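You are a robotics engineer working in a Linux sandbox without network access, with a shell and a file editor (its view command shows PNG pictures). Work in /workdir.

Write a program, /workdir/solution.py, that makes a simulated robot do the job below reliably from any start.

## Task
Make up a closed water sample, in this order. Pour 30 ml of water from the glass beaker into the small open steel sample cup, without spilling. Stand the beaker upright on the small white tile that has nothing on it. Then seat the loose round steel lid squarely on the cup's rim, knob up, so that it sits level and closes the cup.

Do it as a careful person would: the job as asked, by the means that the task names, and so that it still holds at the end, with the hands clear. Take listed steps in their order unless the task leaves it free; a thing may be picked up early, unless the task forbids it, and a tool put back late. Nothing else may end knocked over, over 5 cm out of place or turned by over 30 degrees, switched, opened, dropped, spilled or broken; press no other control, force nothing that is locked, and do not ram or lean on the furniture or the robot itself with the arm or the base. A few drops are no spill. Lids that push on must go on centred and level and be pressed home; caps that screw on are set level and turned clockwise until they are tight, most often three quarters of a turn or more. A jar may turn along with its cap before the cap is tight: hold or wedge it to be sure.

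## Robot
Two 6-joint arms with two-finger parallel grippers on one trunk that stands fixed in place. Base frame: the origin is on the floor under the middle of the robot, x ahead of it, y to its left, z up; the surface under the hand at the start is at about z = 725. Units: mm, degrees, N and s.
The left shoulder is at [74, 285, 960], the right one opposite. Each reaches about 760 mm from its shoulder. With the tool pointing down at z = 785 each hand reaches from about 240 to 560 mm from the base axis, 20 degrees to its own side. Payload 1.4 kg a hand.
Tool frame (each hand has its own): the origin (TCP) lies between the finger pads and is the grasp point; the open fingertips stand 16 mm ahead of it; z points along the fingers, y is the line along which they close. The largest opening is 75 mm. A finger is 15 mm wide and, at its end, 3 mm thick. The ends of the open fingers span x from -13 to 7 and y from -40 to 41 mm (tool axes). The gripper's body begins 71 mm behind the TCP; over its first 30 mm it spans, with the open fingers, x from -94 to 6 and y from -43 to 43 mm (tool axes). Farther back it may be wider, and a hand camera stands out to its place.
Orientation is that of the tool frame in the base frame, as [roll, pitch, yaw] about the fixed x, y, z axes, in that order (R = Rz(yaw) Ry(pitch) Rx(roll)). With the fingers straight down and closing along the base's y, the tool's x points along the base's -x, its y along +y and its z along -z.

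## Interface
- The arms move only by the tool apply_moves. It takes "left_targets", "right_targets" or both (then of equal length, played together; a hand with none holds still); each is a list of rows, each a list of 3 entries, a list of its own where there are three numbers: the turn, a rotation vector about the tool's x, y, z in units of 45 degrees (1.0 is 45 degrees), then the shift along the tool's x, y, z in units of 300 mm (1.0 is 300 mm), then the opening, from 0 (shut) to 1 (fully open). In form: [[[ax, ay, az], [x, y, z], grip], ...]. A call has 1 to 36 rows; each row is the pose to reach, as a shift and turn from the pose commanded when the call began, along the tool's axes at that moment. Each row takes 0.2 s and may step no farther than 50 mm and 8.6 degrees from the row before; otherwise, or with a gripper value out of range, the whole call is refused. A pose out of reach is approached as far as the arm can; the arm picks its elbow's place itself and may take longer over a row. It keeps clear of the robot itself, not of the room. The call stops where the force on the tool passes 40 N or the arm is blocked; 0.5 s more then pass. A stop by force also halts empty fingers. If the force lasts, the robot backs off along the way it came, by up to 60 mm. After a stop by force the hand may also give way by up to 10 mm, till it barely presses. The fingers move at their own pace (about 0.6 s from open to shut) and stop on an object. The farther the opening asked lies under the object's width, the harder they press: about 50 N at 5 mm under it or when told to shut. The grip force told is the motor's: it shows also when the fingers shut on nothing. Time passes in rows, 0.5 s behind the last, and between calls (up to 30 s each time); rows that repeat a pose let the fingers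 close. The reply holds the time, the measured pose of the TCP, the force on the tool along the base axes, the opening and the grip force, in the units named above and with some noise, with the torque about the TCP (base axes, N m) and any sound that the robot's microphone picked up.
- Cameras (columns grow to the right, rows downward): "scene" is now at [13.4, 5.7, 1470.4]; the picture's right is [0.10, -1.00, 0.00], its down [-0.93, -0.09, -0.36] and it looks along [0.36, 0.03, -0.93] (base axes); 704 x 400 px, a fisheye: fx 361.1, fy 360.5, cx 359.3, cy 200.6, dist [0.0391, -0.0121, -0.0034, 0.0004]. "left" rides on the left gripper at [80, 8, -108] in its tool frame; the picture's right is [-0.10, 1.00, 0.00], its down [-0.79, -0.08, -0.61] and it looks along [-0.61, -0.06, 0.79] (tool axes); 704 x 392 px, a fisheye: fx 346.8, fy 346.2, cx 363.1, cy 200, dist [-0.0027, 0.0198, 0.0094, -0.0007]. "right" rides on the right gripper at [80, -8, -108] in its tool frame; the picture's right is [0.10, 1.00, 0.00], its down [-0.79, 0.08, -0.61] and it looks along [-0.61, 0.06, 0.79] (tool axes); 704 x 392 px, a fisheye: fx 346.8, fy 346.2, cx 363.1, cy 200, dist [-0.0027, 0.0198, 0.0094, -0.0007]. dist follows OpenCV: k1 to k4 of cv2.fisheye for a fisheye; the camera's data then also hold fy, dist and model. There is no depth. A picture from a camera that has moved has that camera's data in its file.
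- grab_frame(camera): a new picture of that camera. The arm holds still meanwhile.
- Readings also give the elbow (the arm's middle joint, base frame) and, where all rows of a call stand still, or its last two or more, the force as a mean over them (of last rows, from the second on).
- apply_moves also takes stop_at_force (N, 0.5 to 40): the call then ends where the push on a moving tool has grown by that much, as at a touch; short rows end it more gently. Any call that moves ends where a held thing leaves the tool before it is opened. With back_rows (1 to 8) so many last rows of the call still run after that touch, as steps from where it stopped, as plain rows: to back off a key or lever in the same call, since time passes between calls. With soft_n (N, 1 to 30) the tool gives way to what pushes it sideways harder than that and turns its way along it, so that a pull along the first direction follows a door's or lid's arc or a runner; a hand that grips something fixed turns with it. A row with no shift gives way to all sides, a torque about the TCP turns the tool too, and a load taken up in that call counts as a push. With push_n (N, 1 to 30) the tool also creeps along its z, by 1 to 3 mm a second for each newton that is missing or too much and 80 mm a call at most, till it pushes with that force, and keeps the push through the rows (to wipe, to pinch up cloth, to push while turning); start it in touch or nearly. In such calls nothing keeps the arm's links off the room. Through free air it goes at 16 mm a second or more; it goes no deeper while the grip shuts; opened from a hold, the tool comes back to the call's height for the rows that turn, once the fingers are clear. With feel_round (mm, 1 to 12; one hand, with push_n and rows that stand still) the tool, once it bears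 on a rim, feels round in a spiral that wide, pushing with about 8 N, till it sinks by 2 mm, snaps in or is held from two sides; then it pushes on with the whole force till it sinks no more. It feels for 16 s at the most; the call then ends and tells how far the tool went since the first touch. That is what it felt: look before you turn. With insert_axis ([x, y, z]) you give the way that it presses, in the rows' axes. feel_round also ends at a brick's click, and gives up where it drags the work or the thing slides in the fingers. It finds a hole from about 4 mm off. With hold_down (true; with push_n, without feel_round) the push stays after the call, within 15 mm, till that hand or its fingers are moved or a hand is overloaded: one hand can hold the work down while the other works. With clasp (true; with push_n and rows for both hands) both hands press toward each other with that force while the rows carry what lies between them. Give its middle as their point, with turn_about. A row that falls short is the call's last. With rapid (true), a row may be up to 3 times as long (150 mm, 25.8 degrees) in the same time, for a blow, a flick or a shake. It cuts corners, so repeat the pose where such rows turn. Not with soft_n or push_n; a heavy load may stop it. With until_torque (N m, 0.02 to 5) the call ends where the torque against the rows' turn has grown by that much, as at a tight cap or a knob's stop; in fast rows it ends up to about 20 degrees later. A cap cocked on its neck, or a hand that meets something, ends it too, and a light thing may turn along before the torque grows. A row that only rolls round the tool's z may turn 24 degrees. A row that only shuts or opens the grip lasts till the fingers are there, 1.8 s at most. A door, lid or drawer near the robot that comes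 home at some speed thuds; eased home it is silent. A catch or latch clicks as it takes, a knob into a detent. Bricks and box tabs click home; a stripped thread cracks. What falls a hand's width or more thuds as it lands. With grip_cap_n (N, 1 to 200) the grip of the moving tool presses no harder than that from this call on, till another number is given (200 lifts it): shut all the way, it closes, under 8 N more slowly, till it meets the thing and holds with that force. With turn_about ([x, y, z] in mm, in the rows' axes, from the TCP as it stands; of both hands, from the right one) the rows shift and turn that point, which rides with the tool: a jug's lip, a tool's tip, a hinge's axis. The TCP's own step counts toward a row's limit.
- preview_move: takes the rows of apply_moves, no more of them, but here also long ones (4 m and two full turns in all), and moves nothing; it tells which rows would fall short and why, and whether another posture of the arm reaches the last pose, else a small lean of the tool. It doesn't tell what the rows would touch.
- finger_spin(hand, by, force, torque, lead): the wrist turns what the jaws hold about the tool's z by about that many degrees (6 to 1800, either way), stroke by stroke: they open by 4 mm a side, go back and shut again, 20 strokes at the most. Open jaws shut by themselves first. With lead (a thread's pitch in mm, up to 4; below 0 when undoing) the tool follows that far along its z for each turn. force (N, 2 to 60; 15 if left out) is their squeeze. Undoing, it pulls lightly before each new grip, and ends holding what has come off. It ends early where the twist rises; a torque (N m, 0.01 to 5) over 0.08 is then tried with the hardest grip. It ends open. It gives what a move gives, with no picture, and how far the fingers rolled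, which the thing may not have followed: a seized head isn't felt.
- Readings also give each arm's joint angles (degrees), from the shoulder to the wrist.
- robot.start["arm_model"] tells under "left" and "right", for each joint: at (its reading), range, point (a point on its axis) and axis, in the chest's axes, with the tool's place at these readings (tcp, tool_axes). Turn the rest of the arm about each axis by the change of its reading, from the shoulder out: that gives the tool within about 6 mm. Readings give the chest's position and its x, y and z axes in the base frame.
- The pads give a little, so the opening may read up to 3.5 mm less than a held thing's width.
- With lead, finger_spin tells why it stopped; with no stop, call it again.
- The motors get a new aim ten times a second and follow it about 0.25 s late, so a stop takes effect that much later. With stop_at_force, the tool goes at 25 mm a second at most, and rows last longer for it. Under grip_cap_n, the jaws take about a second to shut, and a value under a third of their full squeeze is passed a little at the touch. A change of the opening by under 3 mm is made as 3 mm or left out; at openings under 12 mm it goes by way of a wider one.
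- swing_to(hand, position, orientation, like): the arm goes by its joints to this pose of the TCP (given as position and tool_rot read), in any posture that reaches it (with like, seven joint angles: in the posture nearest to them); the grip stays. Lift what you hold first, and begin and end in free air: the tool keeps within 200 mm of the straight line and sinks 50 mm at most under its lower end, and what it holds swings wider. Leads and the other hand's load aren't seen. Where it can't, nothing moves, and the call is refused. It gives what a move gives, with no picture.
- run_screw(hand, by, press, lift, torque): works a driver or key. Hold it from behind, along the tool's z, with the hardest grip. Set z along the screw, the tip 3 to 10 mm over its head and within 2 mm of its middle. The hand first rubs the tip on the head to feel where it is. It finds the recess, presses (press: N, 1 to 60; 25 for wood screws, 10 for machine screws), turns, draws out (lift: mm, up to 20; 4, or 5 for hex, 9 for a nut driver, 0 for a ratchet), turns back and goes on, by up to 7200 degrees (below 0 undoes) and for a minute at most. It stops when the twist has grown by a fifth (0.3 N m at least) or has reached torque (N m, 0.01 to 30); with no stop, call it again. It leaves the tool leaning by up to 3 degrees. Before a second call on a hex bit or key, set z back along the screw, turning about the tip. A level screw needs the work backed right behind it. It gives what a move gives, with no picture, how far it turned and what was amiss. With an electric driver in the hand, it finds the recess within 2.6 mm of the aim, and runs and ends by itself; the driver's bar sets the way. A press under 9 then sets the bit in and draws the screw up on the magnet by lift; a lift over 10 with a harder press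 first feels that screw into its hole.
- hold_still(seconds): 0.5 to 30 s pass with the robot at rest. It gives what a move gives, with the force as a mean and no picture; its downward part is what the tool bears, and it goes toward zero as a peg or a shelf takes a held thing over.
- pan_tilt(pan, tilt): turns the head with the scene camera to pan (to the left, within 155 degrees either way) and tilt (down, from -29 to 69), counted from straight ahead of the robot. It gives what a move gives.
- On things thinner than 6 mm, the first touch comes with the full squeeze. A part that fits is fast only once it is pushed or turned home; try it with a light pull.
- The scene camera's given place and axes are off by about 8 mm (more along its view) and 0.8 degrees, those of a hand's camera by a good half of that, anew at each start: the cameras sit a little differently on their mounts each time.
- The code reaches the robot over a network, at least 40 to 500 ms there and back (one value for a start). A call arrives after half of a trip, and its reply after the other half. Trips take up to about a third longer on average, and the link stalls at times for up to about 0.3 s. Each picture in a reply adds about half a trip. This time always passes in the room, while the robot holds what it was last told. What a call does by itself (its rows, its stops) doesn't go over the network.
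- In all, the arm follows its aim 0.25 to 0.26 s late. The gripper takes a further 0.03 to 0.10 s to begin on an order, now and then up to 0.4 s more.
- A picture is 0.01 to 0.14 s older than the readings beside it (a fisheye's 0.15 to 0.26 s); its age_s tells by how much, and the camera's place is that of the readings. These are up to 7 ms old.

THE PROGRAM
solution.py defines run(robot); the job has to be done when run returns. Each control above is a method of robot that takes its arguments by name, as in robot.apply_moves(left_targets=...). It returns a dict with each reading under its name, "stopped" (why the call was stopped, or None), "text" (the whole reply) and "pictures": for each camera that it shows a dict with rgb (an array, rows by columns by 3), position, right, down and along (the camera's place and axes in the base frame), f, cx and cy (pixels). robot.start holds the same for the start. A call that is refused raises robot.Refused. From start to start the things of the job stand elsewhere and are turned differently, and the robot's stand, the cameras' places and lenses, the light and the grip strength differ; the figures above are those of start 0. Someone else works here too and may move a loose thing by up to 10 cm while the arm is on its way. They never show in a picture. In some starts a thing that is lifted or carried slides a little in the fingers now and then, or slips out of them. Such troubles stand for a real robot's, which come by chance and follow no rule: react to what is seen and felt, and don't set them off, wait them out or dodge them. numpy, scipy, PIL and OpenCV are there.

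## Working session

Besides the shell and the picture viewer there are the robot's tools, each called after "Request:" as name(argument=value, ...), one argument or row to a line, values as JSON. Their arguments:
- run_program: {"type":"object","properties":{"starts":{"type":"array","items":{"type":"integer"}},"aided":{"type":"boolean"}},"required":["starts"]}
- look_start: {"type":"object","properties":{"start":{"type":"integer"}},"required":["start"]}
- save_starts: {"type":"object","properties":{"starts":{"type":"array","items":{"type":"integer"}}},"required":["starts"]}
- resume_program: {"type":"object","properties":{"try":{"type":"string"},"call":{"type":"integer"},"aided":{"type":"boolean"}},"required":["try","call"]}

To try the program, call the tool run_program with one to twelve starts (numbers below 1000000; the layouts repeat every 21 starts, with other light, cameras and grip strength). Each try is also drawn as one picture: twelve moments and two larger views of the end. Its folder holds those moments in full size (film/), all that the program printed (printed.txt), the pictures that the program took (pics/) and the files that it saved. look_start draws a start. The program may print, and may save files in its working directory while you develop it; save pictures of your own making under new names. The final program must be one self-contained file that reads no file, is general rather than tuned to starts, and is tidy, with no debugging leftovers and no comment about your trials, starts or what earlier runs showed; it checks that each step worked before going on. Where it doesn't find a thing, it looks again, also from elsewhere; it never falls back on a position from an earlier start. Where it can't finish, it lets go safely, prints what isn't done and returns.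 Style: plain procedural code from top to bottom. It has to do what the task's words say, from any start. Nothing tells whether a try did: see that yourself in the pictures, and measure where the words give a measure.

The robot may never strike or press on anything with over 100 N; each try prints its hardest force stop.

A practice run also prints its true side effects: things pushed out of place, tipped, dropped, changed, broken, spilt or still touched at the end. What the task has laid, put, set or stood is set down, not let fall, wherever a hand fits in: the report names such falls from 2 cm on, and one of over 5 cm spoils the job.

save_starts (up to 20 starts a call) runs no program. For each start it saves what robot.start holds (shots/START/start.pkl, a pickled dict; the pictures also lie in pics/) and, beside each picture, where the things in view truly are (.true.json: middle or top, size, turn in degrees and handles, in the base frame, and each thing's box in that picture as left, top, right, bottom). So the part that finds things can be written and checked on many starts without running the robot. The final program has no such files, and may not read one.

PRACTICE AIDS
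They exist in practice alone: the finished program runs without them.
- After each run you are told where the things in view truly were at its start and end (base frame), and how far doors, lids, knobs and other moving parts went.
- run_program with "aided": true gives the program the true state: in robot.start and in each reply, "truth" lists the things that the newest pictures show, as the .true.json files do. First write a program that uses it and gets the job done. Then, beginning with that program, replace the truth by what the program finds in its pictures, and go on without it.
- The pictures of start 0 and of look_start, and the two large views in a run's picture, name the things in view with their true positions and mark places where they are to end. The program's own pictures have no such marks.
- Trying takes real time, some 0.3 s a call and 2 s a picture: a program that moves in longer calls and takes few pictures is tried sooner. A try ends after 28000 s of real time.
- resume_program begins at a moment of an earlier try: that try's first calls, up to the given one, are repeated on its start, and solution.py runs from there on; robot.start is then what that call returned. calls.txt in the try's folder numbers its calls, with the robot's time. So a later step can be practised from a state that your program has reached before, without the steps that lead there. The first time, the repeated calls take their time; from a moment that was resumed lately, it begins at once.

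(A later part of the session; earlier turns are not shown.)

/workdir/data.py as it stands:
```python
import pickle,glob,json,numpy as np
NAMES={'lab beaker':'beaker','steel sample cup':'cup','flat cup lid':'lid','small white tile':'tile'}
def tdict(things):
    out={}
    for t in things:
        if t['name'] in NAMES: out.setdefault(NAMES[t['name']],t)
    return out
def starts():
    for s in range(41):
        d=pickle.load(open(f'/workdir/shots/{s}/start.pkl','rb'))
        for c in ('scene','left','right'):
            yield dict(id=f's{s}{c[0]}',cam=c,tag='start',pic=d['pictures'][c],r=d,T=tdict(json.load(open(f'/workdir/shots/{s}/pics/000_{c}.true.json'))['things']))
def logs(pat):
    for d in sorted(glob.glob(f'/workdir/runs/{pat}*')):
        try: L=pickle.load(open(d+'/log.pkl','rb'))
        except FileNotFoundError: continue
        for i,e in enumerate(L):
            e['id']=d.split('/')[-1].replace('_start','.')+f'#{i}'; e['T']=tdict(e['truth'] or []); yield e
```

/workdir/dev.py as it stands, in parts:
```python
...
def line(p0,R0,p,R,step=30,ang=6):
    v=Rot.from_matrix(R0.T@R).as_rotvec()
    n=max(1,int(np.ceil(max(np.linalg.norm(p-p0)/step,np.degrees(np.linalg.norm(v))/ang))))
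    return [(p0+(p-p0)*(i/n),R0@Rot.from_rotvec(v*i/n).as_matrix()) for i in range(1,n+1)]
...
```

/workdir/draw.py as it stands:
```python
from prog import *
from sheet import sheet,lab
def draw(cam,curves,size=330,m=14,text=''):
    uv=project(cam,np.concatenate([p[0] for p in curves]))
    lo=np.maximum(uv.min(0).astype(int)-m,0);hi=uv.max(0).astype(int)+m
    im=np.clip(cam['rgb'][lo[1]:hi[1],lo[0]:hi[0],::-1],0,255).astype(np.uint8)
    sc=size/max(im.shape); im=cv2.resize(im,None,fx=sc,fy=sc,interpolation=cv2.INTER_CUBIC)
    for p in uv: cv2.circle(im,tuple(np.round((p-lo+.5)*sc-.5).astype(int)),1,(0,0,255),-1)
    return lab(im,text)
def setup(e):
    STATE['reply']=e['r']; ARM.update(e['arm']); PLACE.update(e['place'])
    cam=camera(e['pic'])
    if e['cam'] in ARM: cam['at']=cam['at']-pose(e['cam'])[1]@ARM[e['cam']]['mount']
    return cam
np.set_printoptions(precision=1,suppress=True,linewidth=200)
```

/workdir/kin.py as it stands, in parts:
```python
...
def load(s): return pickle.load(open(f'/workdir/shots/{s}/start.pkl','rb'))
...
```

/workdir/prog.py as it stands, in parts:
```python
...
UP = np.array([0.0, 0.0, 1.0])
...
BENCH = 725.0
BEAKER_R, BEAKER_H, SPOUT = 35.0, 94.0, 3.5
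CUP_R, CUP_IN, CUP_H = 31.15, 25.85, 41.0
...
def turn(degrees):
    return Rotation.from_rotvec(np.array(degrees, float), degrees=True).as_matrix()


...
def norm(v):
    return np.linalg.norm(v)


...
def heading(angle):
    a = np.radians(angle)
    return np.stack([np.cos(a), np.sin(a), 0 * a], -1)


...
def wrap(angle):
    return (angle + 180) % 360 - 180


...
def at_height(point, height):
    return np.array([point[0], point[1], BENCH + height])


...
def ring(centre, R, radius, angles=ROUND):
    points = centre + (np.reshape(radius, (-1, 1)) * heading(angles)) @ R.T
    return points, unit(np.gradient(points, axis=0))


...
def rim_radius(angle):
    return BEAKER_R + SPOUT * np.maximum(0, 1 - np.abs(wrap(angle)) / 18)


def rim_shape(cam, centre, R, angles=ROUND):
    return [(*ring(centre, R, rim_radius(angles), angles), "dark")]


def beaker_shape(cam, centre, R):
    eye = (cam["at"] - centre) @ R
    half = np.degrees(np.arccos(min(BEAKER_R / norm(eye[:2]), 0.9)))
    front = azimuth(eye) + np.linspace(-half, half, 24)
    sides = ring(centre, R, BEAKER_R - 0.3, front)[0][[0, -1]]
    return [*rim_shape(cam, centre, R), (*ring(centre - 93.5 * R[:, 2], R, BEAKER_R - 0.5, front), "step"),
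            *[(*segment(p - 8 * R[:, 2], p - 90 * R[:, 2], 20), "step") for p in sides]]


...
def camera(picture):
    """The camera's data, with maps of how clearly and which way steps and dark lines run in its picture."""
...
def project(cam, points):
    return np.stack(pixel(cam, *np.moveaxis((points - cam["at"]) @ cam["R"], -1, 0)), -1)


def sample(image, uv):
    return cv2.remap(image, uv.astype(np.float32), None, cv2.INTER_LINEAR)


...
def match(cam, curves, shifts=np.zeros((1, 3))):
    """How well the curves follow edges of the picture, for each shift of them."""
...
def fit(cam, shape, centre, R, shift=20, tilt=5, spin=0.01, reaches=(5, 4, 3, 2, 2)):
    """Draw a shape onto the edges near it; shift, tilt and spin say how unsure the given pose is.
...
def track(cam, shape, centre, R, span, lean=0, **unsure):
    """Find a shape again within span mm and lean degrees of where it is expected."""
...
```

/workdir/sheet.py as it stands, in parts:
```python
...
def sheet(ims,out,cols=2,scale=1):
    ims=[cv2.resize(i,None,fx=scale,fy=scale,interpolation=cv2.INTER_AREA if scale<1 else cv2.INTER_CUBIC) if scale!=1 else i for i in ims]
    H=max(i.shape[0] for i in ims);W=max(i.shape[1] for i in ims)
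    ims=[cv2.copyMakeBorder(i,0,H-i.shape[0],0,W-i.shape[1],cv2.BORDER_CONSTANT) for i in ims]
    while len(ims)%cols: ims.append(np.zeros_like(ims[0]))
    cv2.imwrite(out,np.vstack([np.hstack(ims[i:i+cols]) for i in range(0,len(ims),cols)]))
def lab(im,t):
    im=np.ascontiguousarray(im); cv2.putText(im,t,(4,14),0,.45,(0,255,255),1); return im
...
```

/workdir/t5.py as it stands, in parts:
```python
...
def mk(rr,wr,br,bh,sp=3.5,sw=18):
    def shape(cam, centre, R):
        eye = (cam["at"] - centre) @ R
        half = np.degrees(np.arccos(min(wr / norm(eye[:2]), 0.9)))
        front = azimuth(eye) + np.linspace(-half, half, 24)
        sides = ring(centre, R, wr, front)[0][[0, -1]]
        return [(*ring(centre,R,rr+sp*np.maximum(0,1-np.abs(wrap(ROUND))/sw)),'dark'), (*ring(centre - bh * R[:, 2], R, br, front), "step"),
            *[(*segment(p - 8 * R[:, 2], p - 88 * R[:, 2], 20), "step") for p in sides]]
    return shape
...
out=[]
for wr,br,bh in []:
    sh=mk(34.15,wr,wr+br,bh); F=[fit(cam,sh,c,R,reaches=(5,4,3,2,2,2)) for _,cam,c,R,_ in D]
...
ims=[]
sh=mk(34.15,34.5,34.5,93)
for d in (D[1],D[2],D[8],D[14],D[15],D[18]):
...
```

View /workdir/view/s.png

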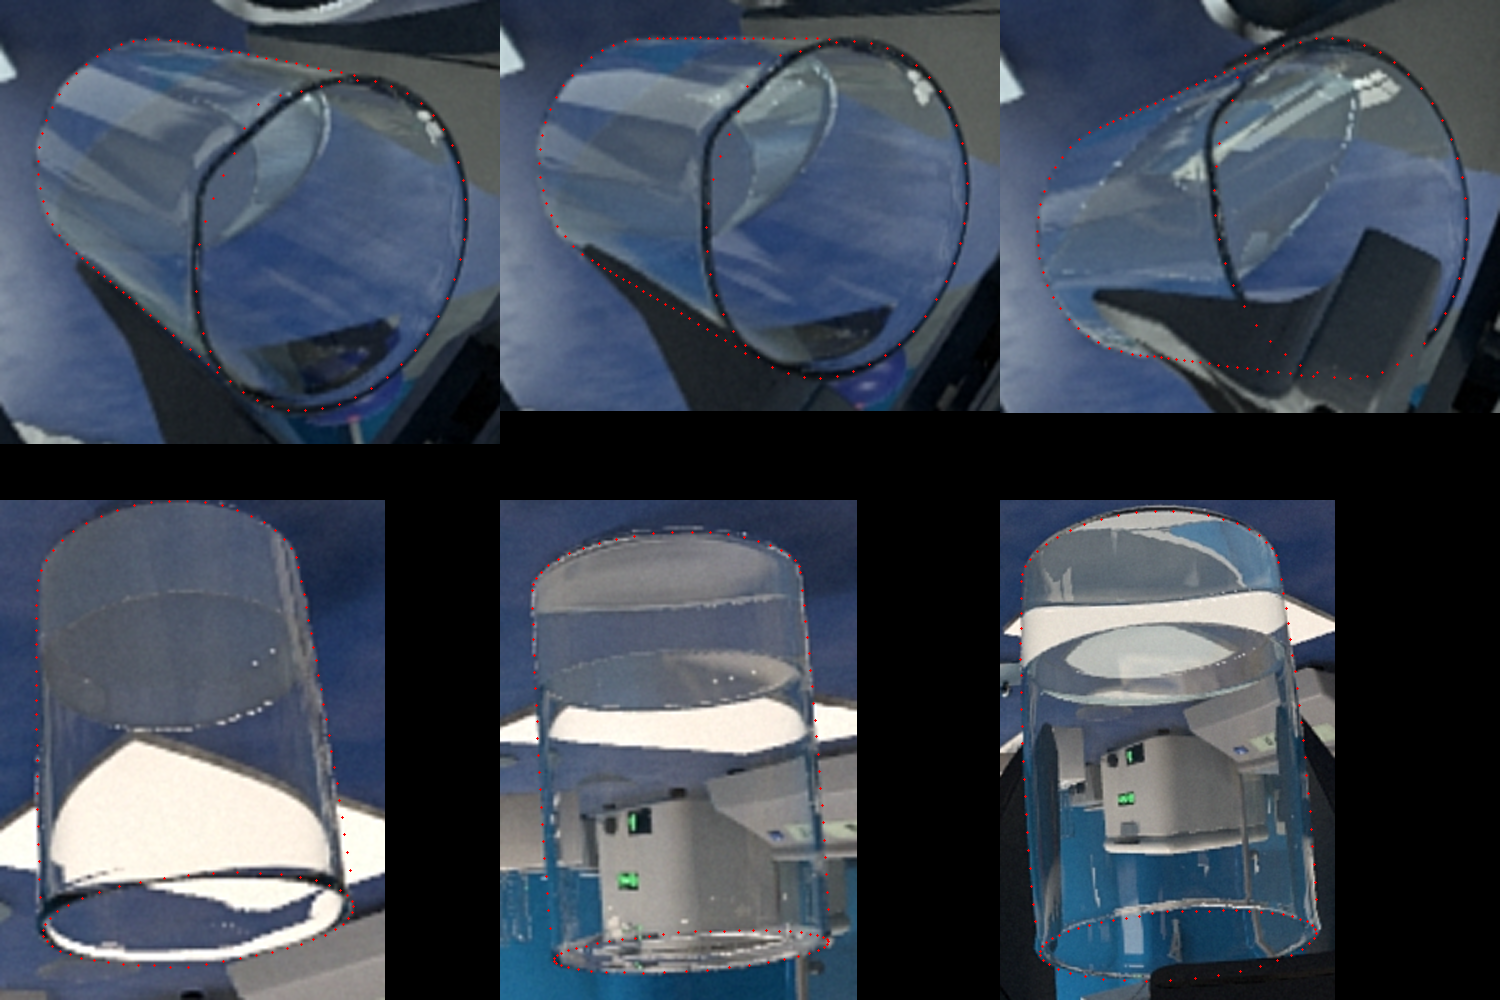

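```bash
cd /workdir; sed -i 's/for wr,br,bh in \[\]:/for wr,br,bh in itertools.product((32.5,33,33.5,34),(0,-.7),(91,92,93,94,95)):/; s/^L=list(logs(.014.))/L=list(logs("014"))/; s/^hold=L\[11\]\[.loc.\]\[.hold.\];/hold=L[11]["loc"]["hold"]; hold=(hold[0],hold[1]@turn(19*UP));/; s/sh=mk(34.15,34.5,34.5,93)/sh=mk(34.15,33.5,33.5,93)/' t5.py; python3 t5.py
cat > t_sp.py <<'E'
from draw import *
from data import *
import itertools,pickle
from multiprocessing import Pool
def job(e):
    t=e['T'].get('beaker')
    if not t or t['tilt'] or t['foot_top_z'][0]>726: return
    cam=camera(e['pic']); R=turn((t['yaw']-180)*UP); c=at_height(t['centre'],95)-2.2*R[:,0]; u=project(cam,c)
    v=cam['at']-c
    if not(50<u[0]<654 and 50<u[1]<340) or norm(v)>330 or v[2]/norm(v)<.6: return
    f=track(cam,rim_shape,c,R,30,4,spin=.01)
    if f[2]<.45: return
    a=np.arange(-180,180,2.); r=np.arange(28,44,.25)
    pts=f[0]+(r[:,None,None]*heading(a))@f[1].T
    return e['id'],sample(cam['rgb'],project(cam,pts)),e,f
if __name__=='__main__':
    E=[e for e in itertools.chain(starts(),logs('00[4-9]'),logs('014')) if e['cam']!='scene']
    R=[r for r in Pool(2).map(job,E) if r]; pickle.dump(R,open('view/sp.pkl','wb')); print(len(R))
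    ims=[lab(cv2.resize(np.clip(r[1][::-1,:,::-1]*1.4,0,255).astype(np.uint8),None,fx=2.5,fy=1.5),r[0]) for r in R[:24]]
    for im in ims: cv2.line(im,(225,0),(225,8),(0,0,255),1)
    sheet(ims,'view/a.png',3)
E
python3 t_sp.py
```

```text
0.489 0.454 34 0 92 [-2.6  1.1  0.8]
0.486 0.438 34 0 93 [-2.7  1.2  0.7]
0.489 0.435 34 0 91 [-2.5  0.9  0.8]
0.479 0.443 34 -0.7 93 [-2.5  0.9  0.8]
0.477 0.434 34 -0.7 92 [-2.5  0.7  0.9]
0.478 0.422 34 -0.7 94 [-2.6  1.   0.8]
0.482 0.416 34 0 94 [-2.7  1.4  0.6]
0.480 0.405 34 0 95 [-2.8  1.7  0.5]
0.476 0.401 34 -0.7 95 [-2.7  1.3  0.6]
0.476 0.399 34 -0.7 91 [-2.4  0.6  1. ]
0.464 0.403 33.5 0 92 [-2.6  0.6  0.9]
0.463 0.399 33.5 0 93 [-2.6  0.8  0.8]
15
```

View /workdir/view/a.png

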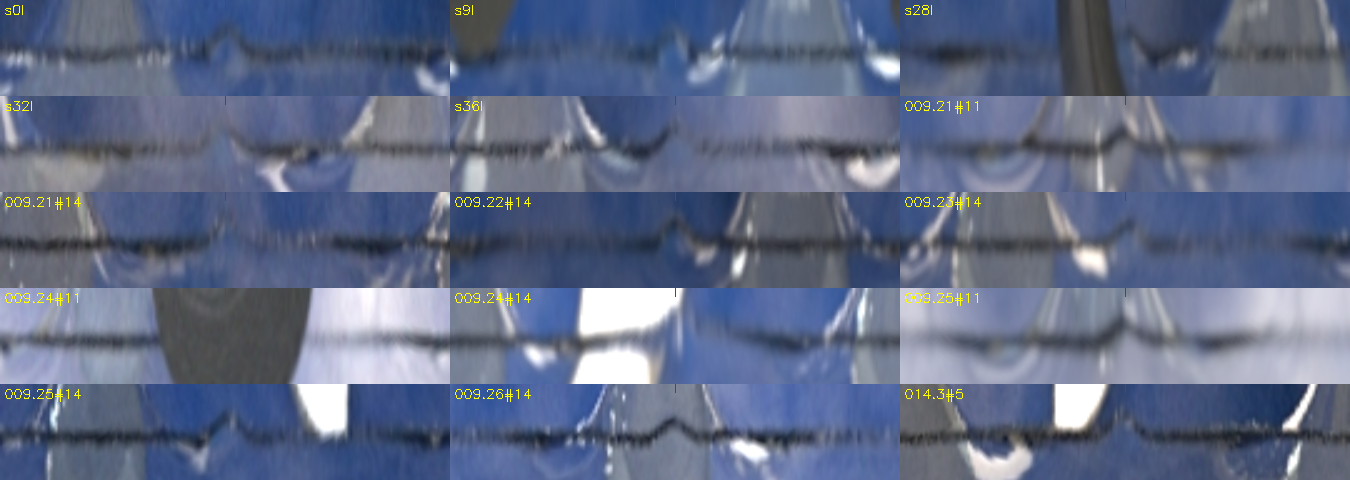

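```bash
cd /workdir; python3 - <<'E'
s=open('prog.py').read()
s=s.replace("BEAKER_R, BEAKER_H, SPOUT = 35.0, 94.0, 3.5","BEAKER_R, BEAKER_H, SPOUT = 34.2, 94.0, 3.3")
s=s.replace("sides = ring(centre, R, BEAKER_R - 0.3, front)[0][[0, -1]]","sides = ring(centre, R, BEAKER_R, front)[0][[0, -1]]").replace("ring(centre - 93.5 * R[:, 2], R, BEAKER_R - 0.5, front)","ring(centre - 92.5 * R[:, 2], R, BEAKER_R, front)").replace("p - 90 * R[:, 2]","p - 88 * R[:, 2]")
open('prog.py','w').write(s)
E
cat > t_sp2.py <<'E'
from draw import *
import pickle
R=pickle.load(open('view/sp.pkl','rb'))
fine=np.arange(0,360,2.)
def v1(cam,c,R): return np.array([match(cam, rim_shape(cam, c, R @ turn(a * UP), fine))[0] for a in fine])
def darkness(cam,c,R,radius,angles):
    out,mid,inn=(sample(cam['light'],project(cam,c+((radius+d)[...,None]*heading(angles))@R.T)) for d in (1.5,0,-1.5))
    d=np.maximum(np.minimum(out,inn)-mid,0) if MODE==0 else np.maximum((out+inn)/2-mid-0.25*np.abs(out-inn),0)
    return d/(d+SAT)
def v2(cam,c,R):
    off=np.arange(-14,15,2.); A=fine[:,None]+off
    return (darkness(cam,c,R,rim_radius(off)+0*A,A)-darkness(cam,c,R,BEAKER_R+0*A,A)).mean(1)
def rep(s):
    a=fine[s.argmax()]; near=np.abs(wrap(fine))<=10; far=np.abs(wrap(fine))>18
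    return '%4.0f %5.2f'%(wrap(a),(s[near].max()-s[far].max())/s.std())
for id,_,e,f in R:
    cam=camera(e['pic'])
    c0=cam['at']+(f[0]-cam['at'])*34.2/35
    circ=lambda cam,c,R:[(*ring(c,R,BEAKER_R),'dark')]
    c,Q,q=fit(cam,circ,c0,f[1],reaches=(3,2,2))
    line=id.ljust(10)+rep(v1(cam,c,Q))
    for MODE,SAT in((0,.03),(0,.1),(1,.03),(1,.1)): line+=' | '+rep(v2(cam,c,Q))
    c,Q,q=fit(cam,rim_shape,c0,f[1]@turn(40*UP),reaches=(3,2,2)); line+=' || '+rep(v1(cam,c,Q@turn(-40*UP)))
    print(line)
E
python3 t_sp2.py
```

```text
s0l       -172 -0.52 |  -54 -0.25 |  -54 -0.21 | -166 -0.65 | -166 -0.42 || -172 -0.93
s9l        -82 -0.46 |  166 -0.23 |  166 -0.14 |  162 -0.28 |  162 -0.33 ||  -80 -0.39
s28l         4  0.50 |    2  0.29 |    2  0.28 |    2  0.43 |    2  0.38 ||   46 -0.75
s32l         0  2.18 |    4  0.73 |    4  0.61 |    2  2.11 |    4  1.52 ||    0  2.20
s36l        -2  1.50 |   -2  1.60 |   -2  1.30 |   -2  1.92 |   -2  1.67 ||    0  1.53
009.21#11   -4  1.18 |   -4  0.15 |   -2  0.35 |   -4  0.83 |   -4  1.00 ||   -4  1.84
009.21#14   44 -0.34 |    0  0.60 |    0  0.42 |   -2  0.40 |    0  0.30 ||   44 -0.40
009.22#14    2  2.31 |    0  0.27 |    0  0.26 |    2  0.70 |    2  0.44 ||    2  0.85
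009.23#14    2  1.04 |    0  0.92 |    0  0.81 |    2  0.92 |    2  1.02 ||    2  1.16
009.24#11   14  0.04 |    8  0.09 |    8  0.03 |    8  0.10 |    8  0.06 ||   12  0.04
009.24#14   32 -0.17 |   40 -0.45 |   40 -0.28 |   38 -0.14 |   40 -0.07 ||   30 -0.21
009.25#11   -2  2.78 |   -2  3.73 |    0  2.80 |   -2  3.75 |   -2  2.93 ||    0  2.98
009.25#14    2  1.19 |    2  1.38 |    0  1.23 |    2  1.42 |    0  1.27 ||    2  1.21
009.26#14   -2  1.39 |   -2  1.09 |   -2  1.05 |   -2  1.59 |   -2  1.47 ||   -2  2.12
014.3#5     -4  0.09 |    0  1.36 |    0  1.37 |   -4  0.48 |    0  0.64 ||  -20 -0.14
```

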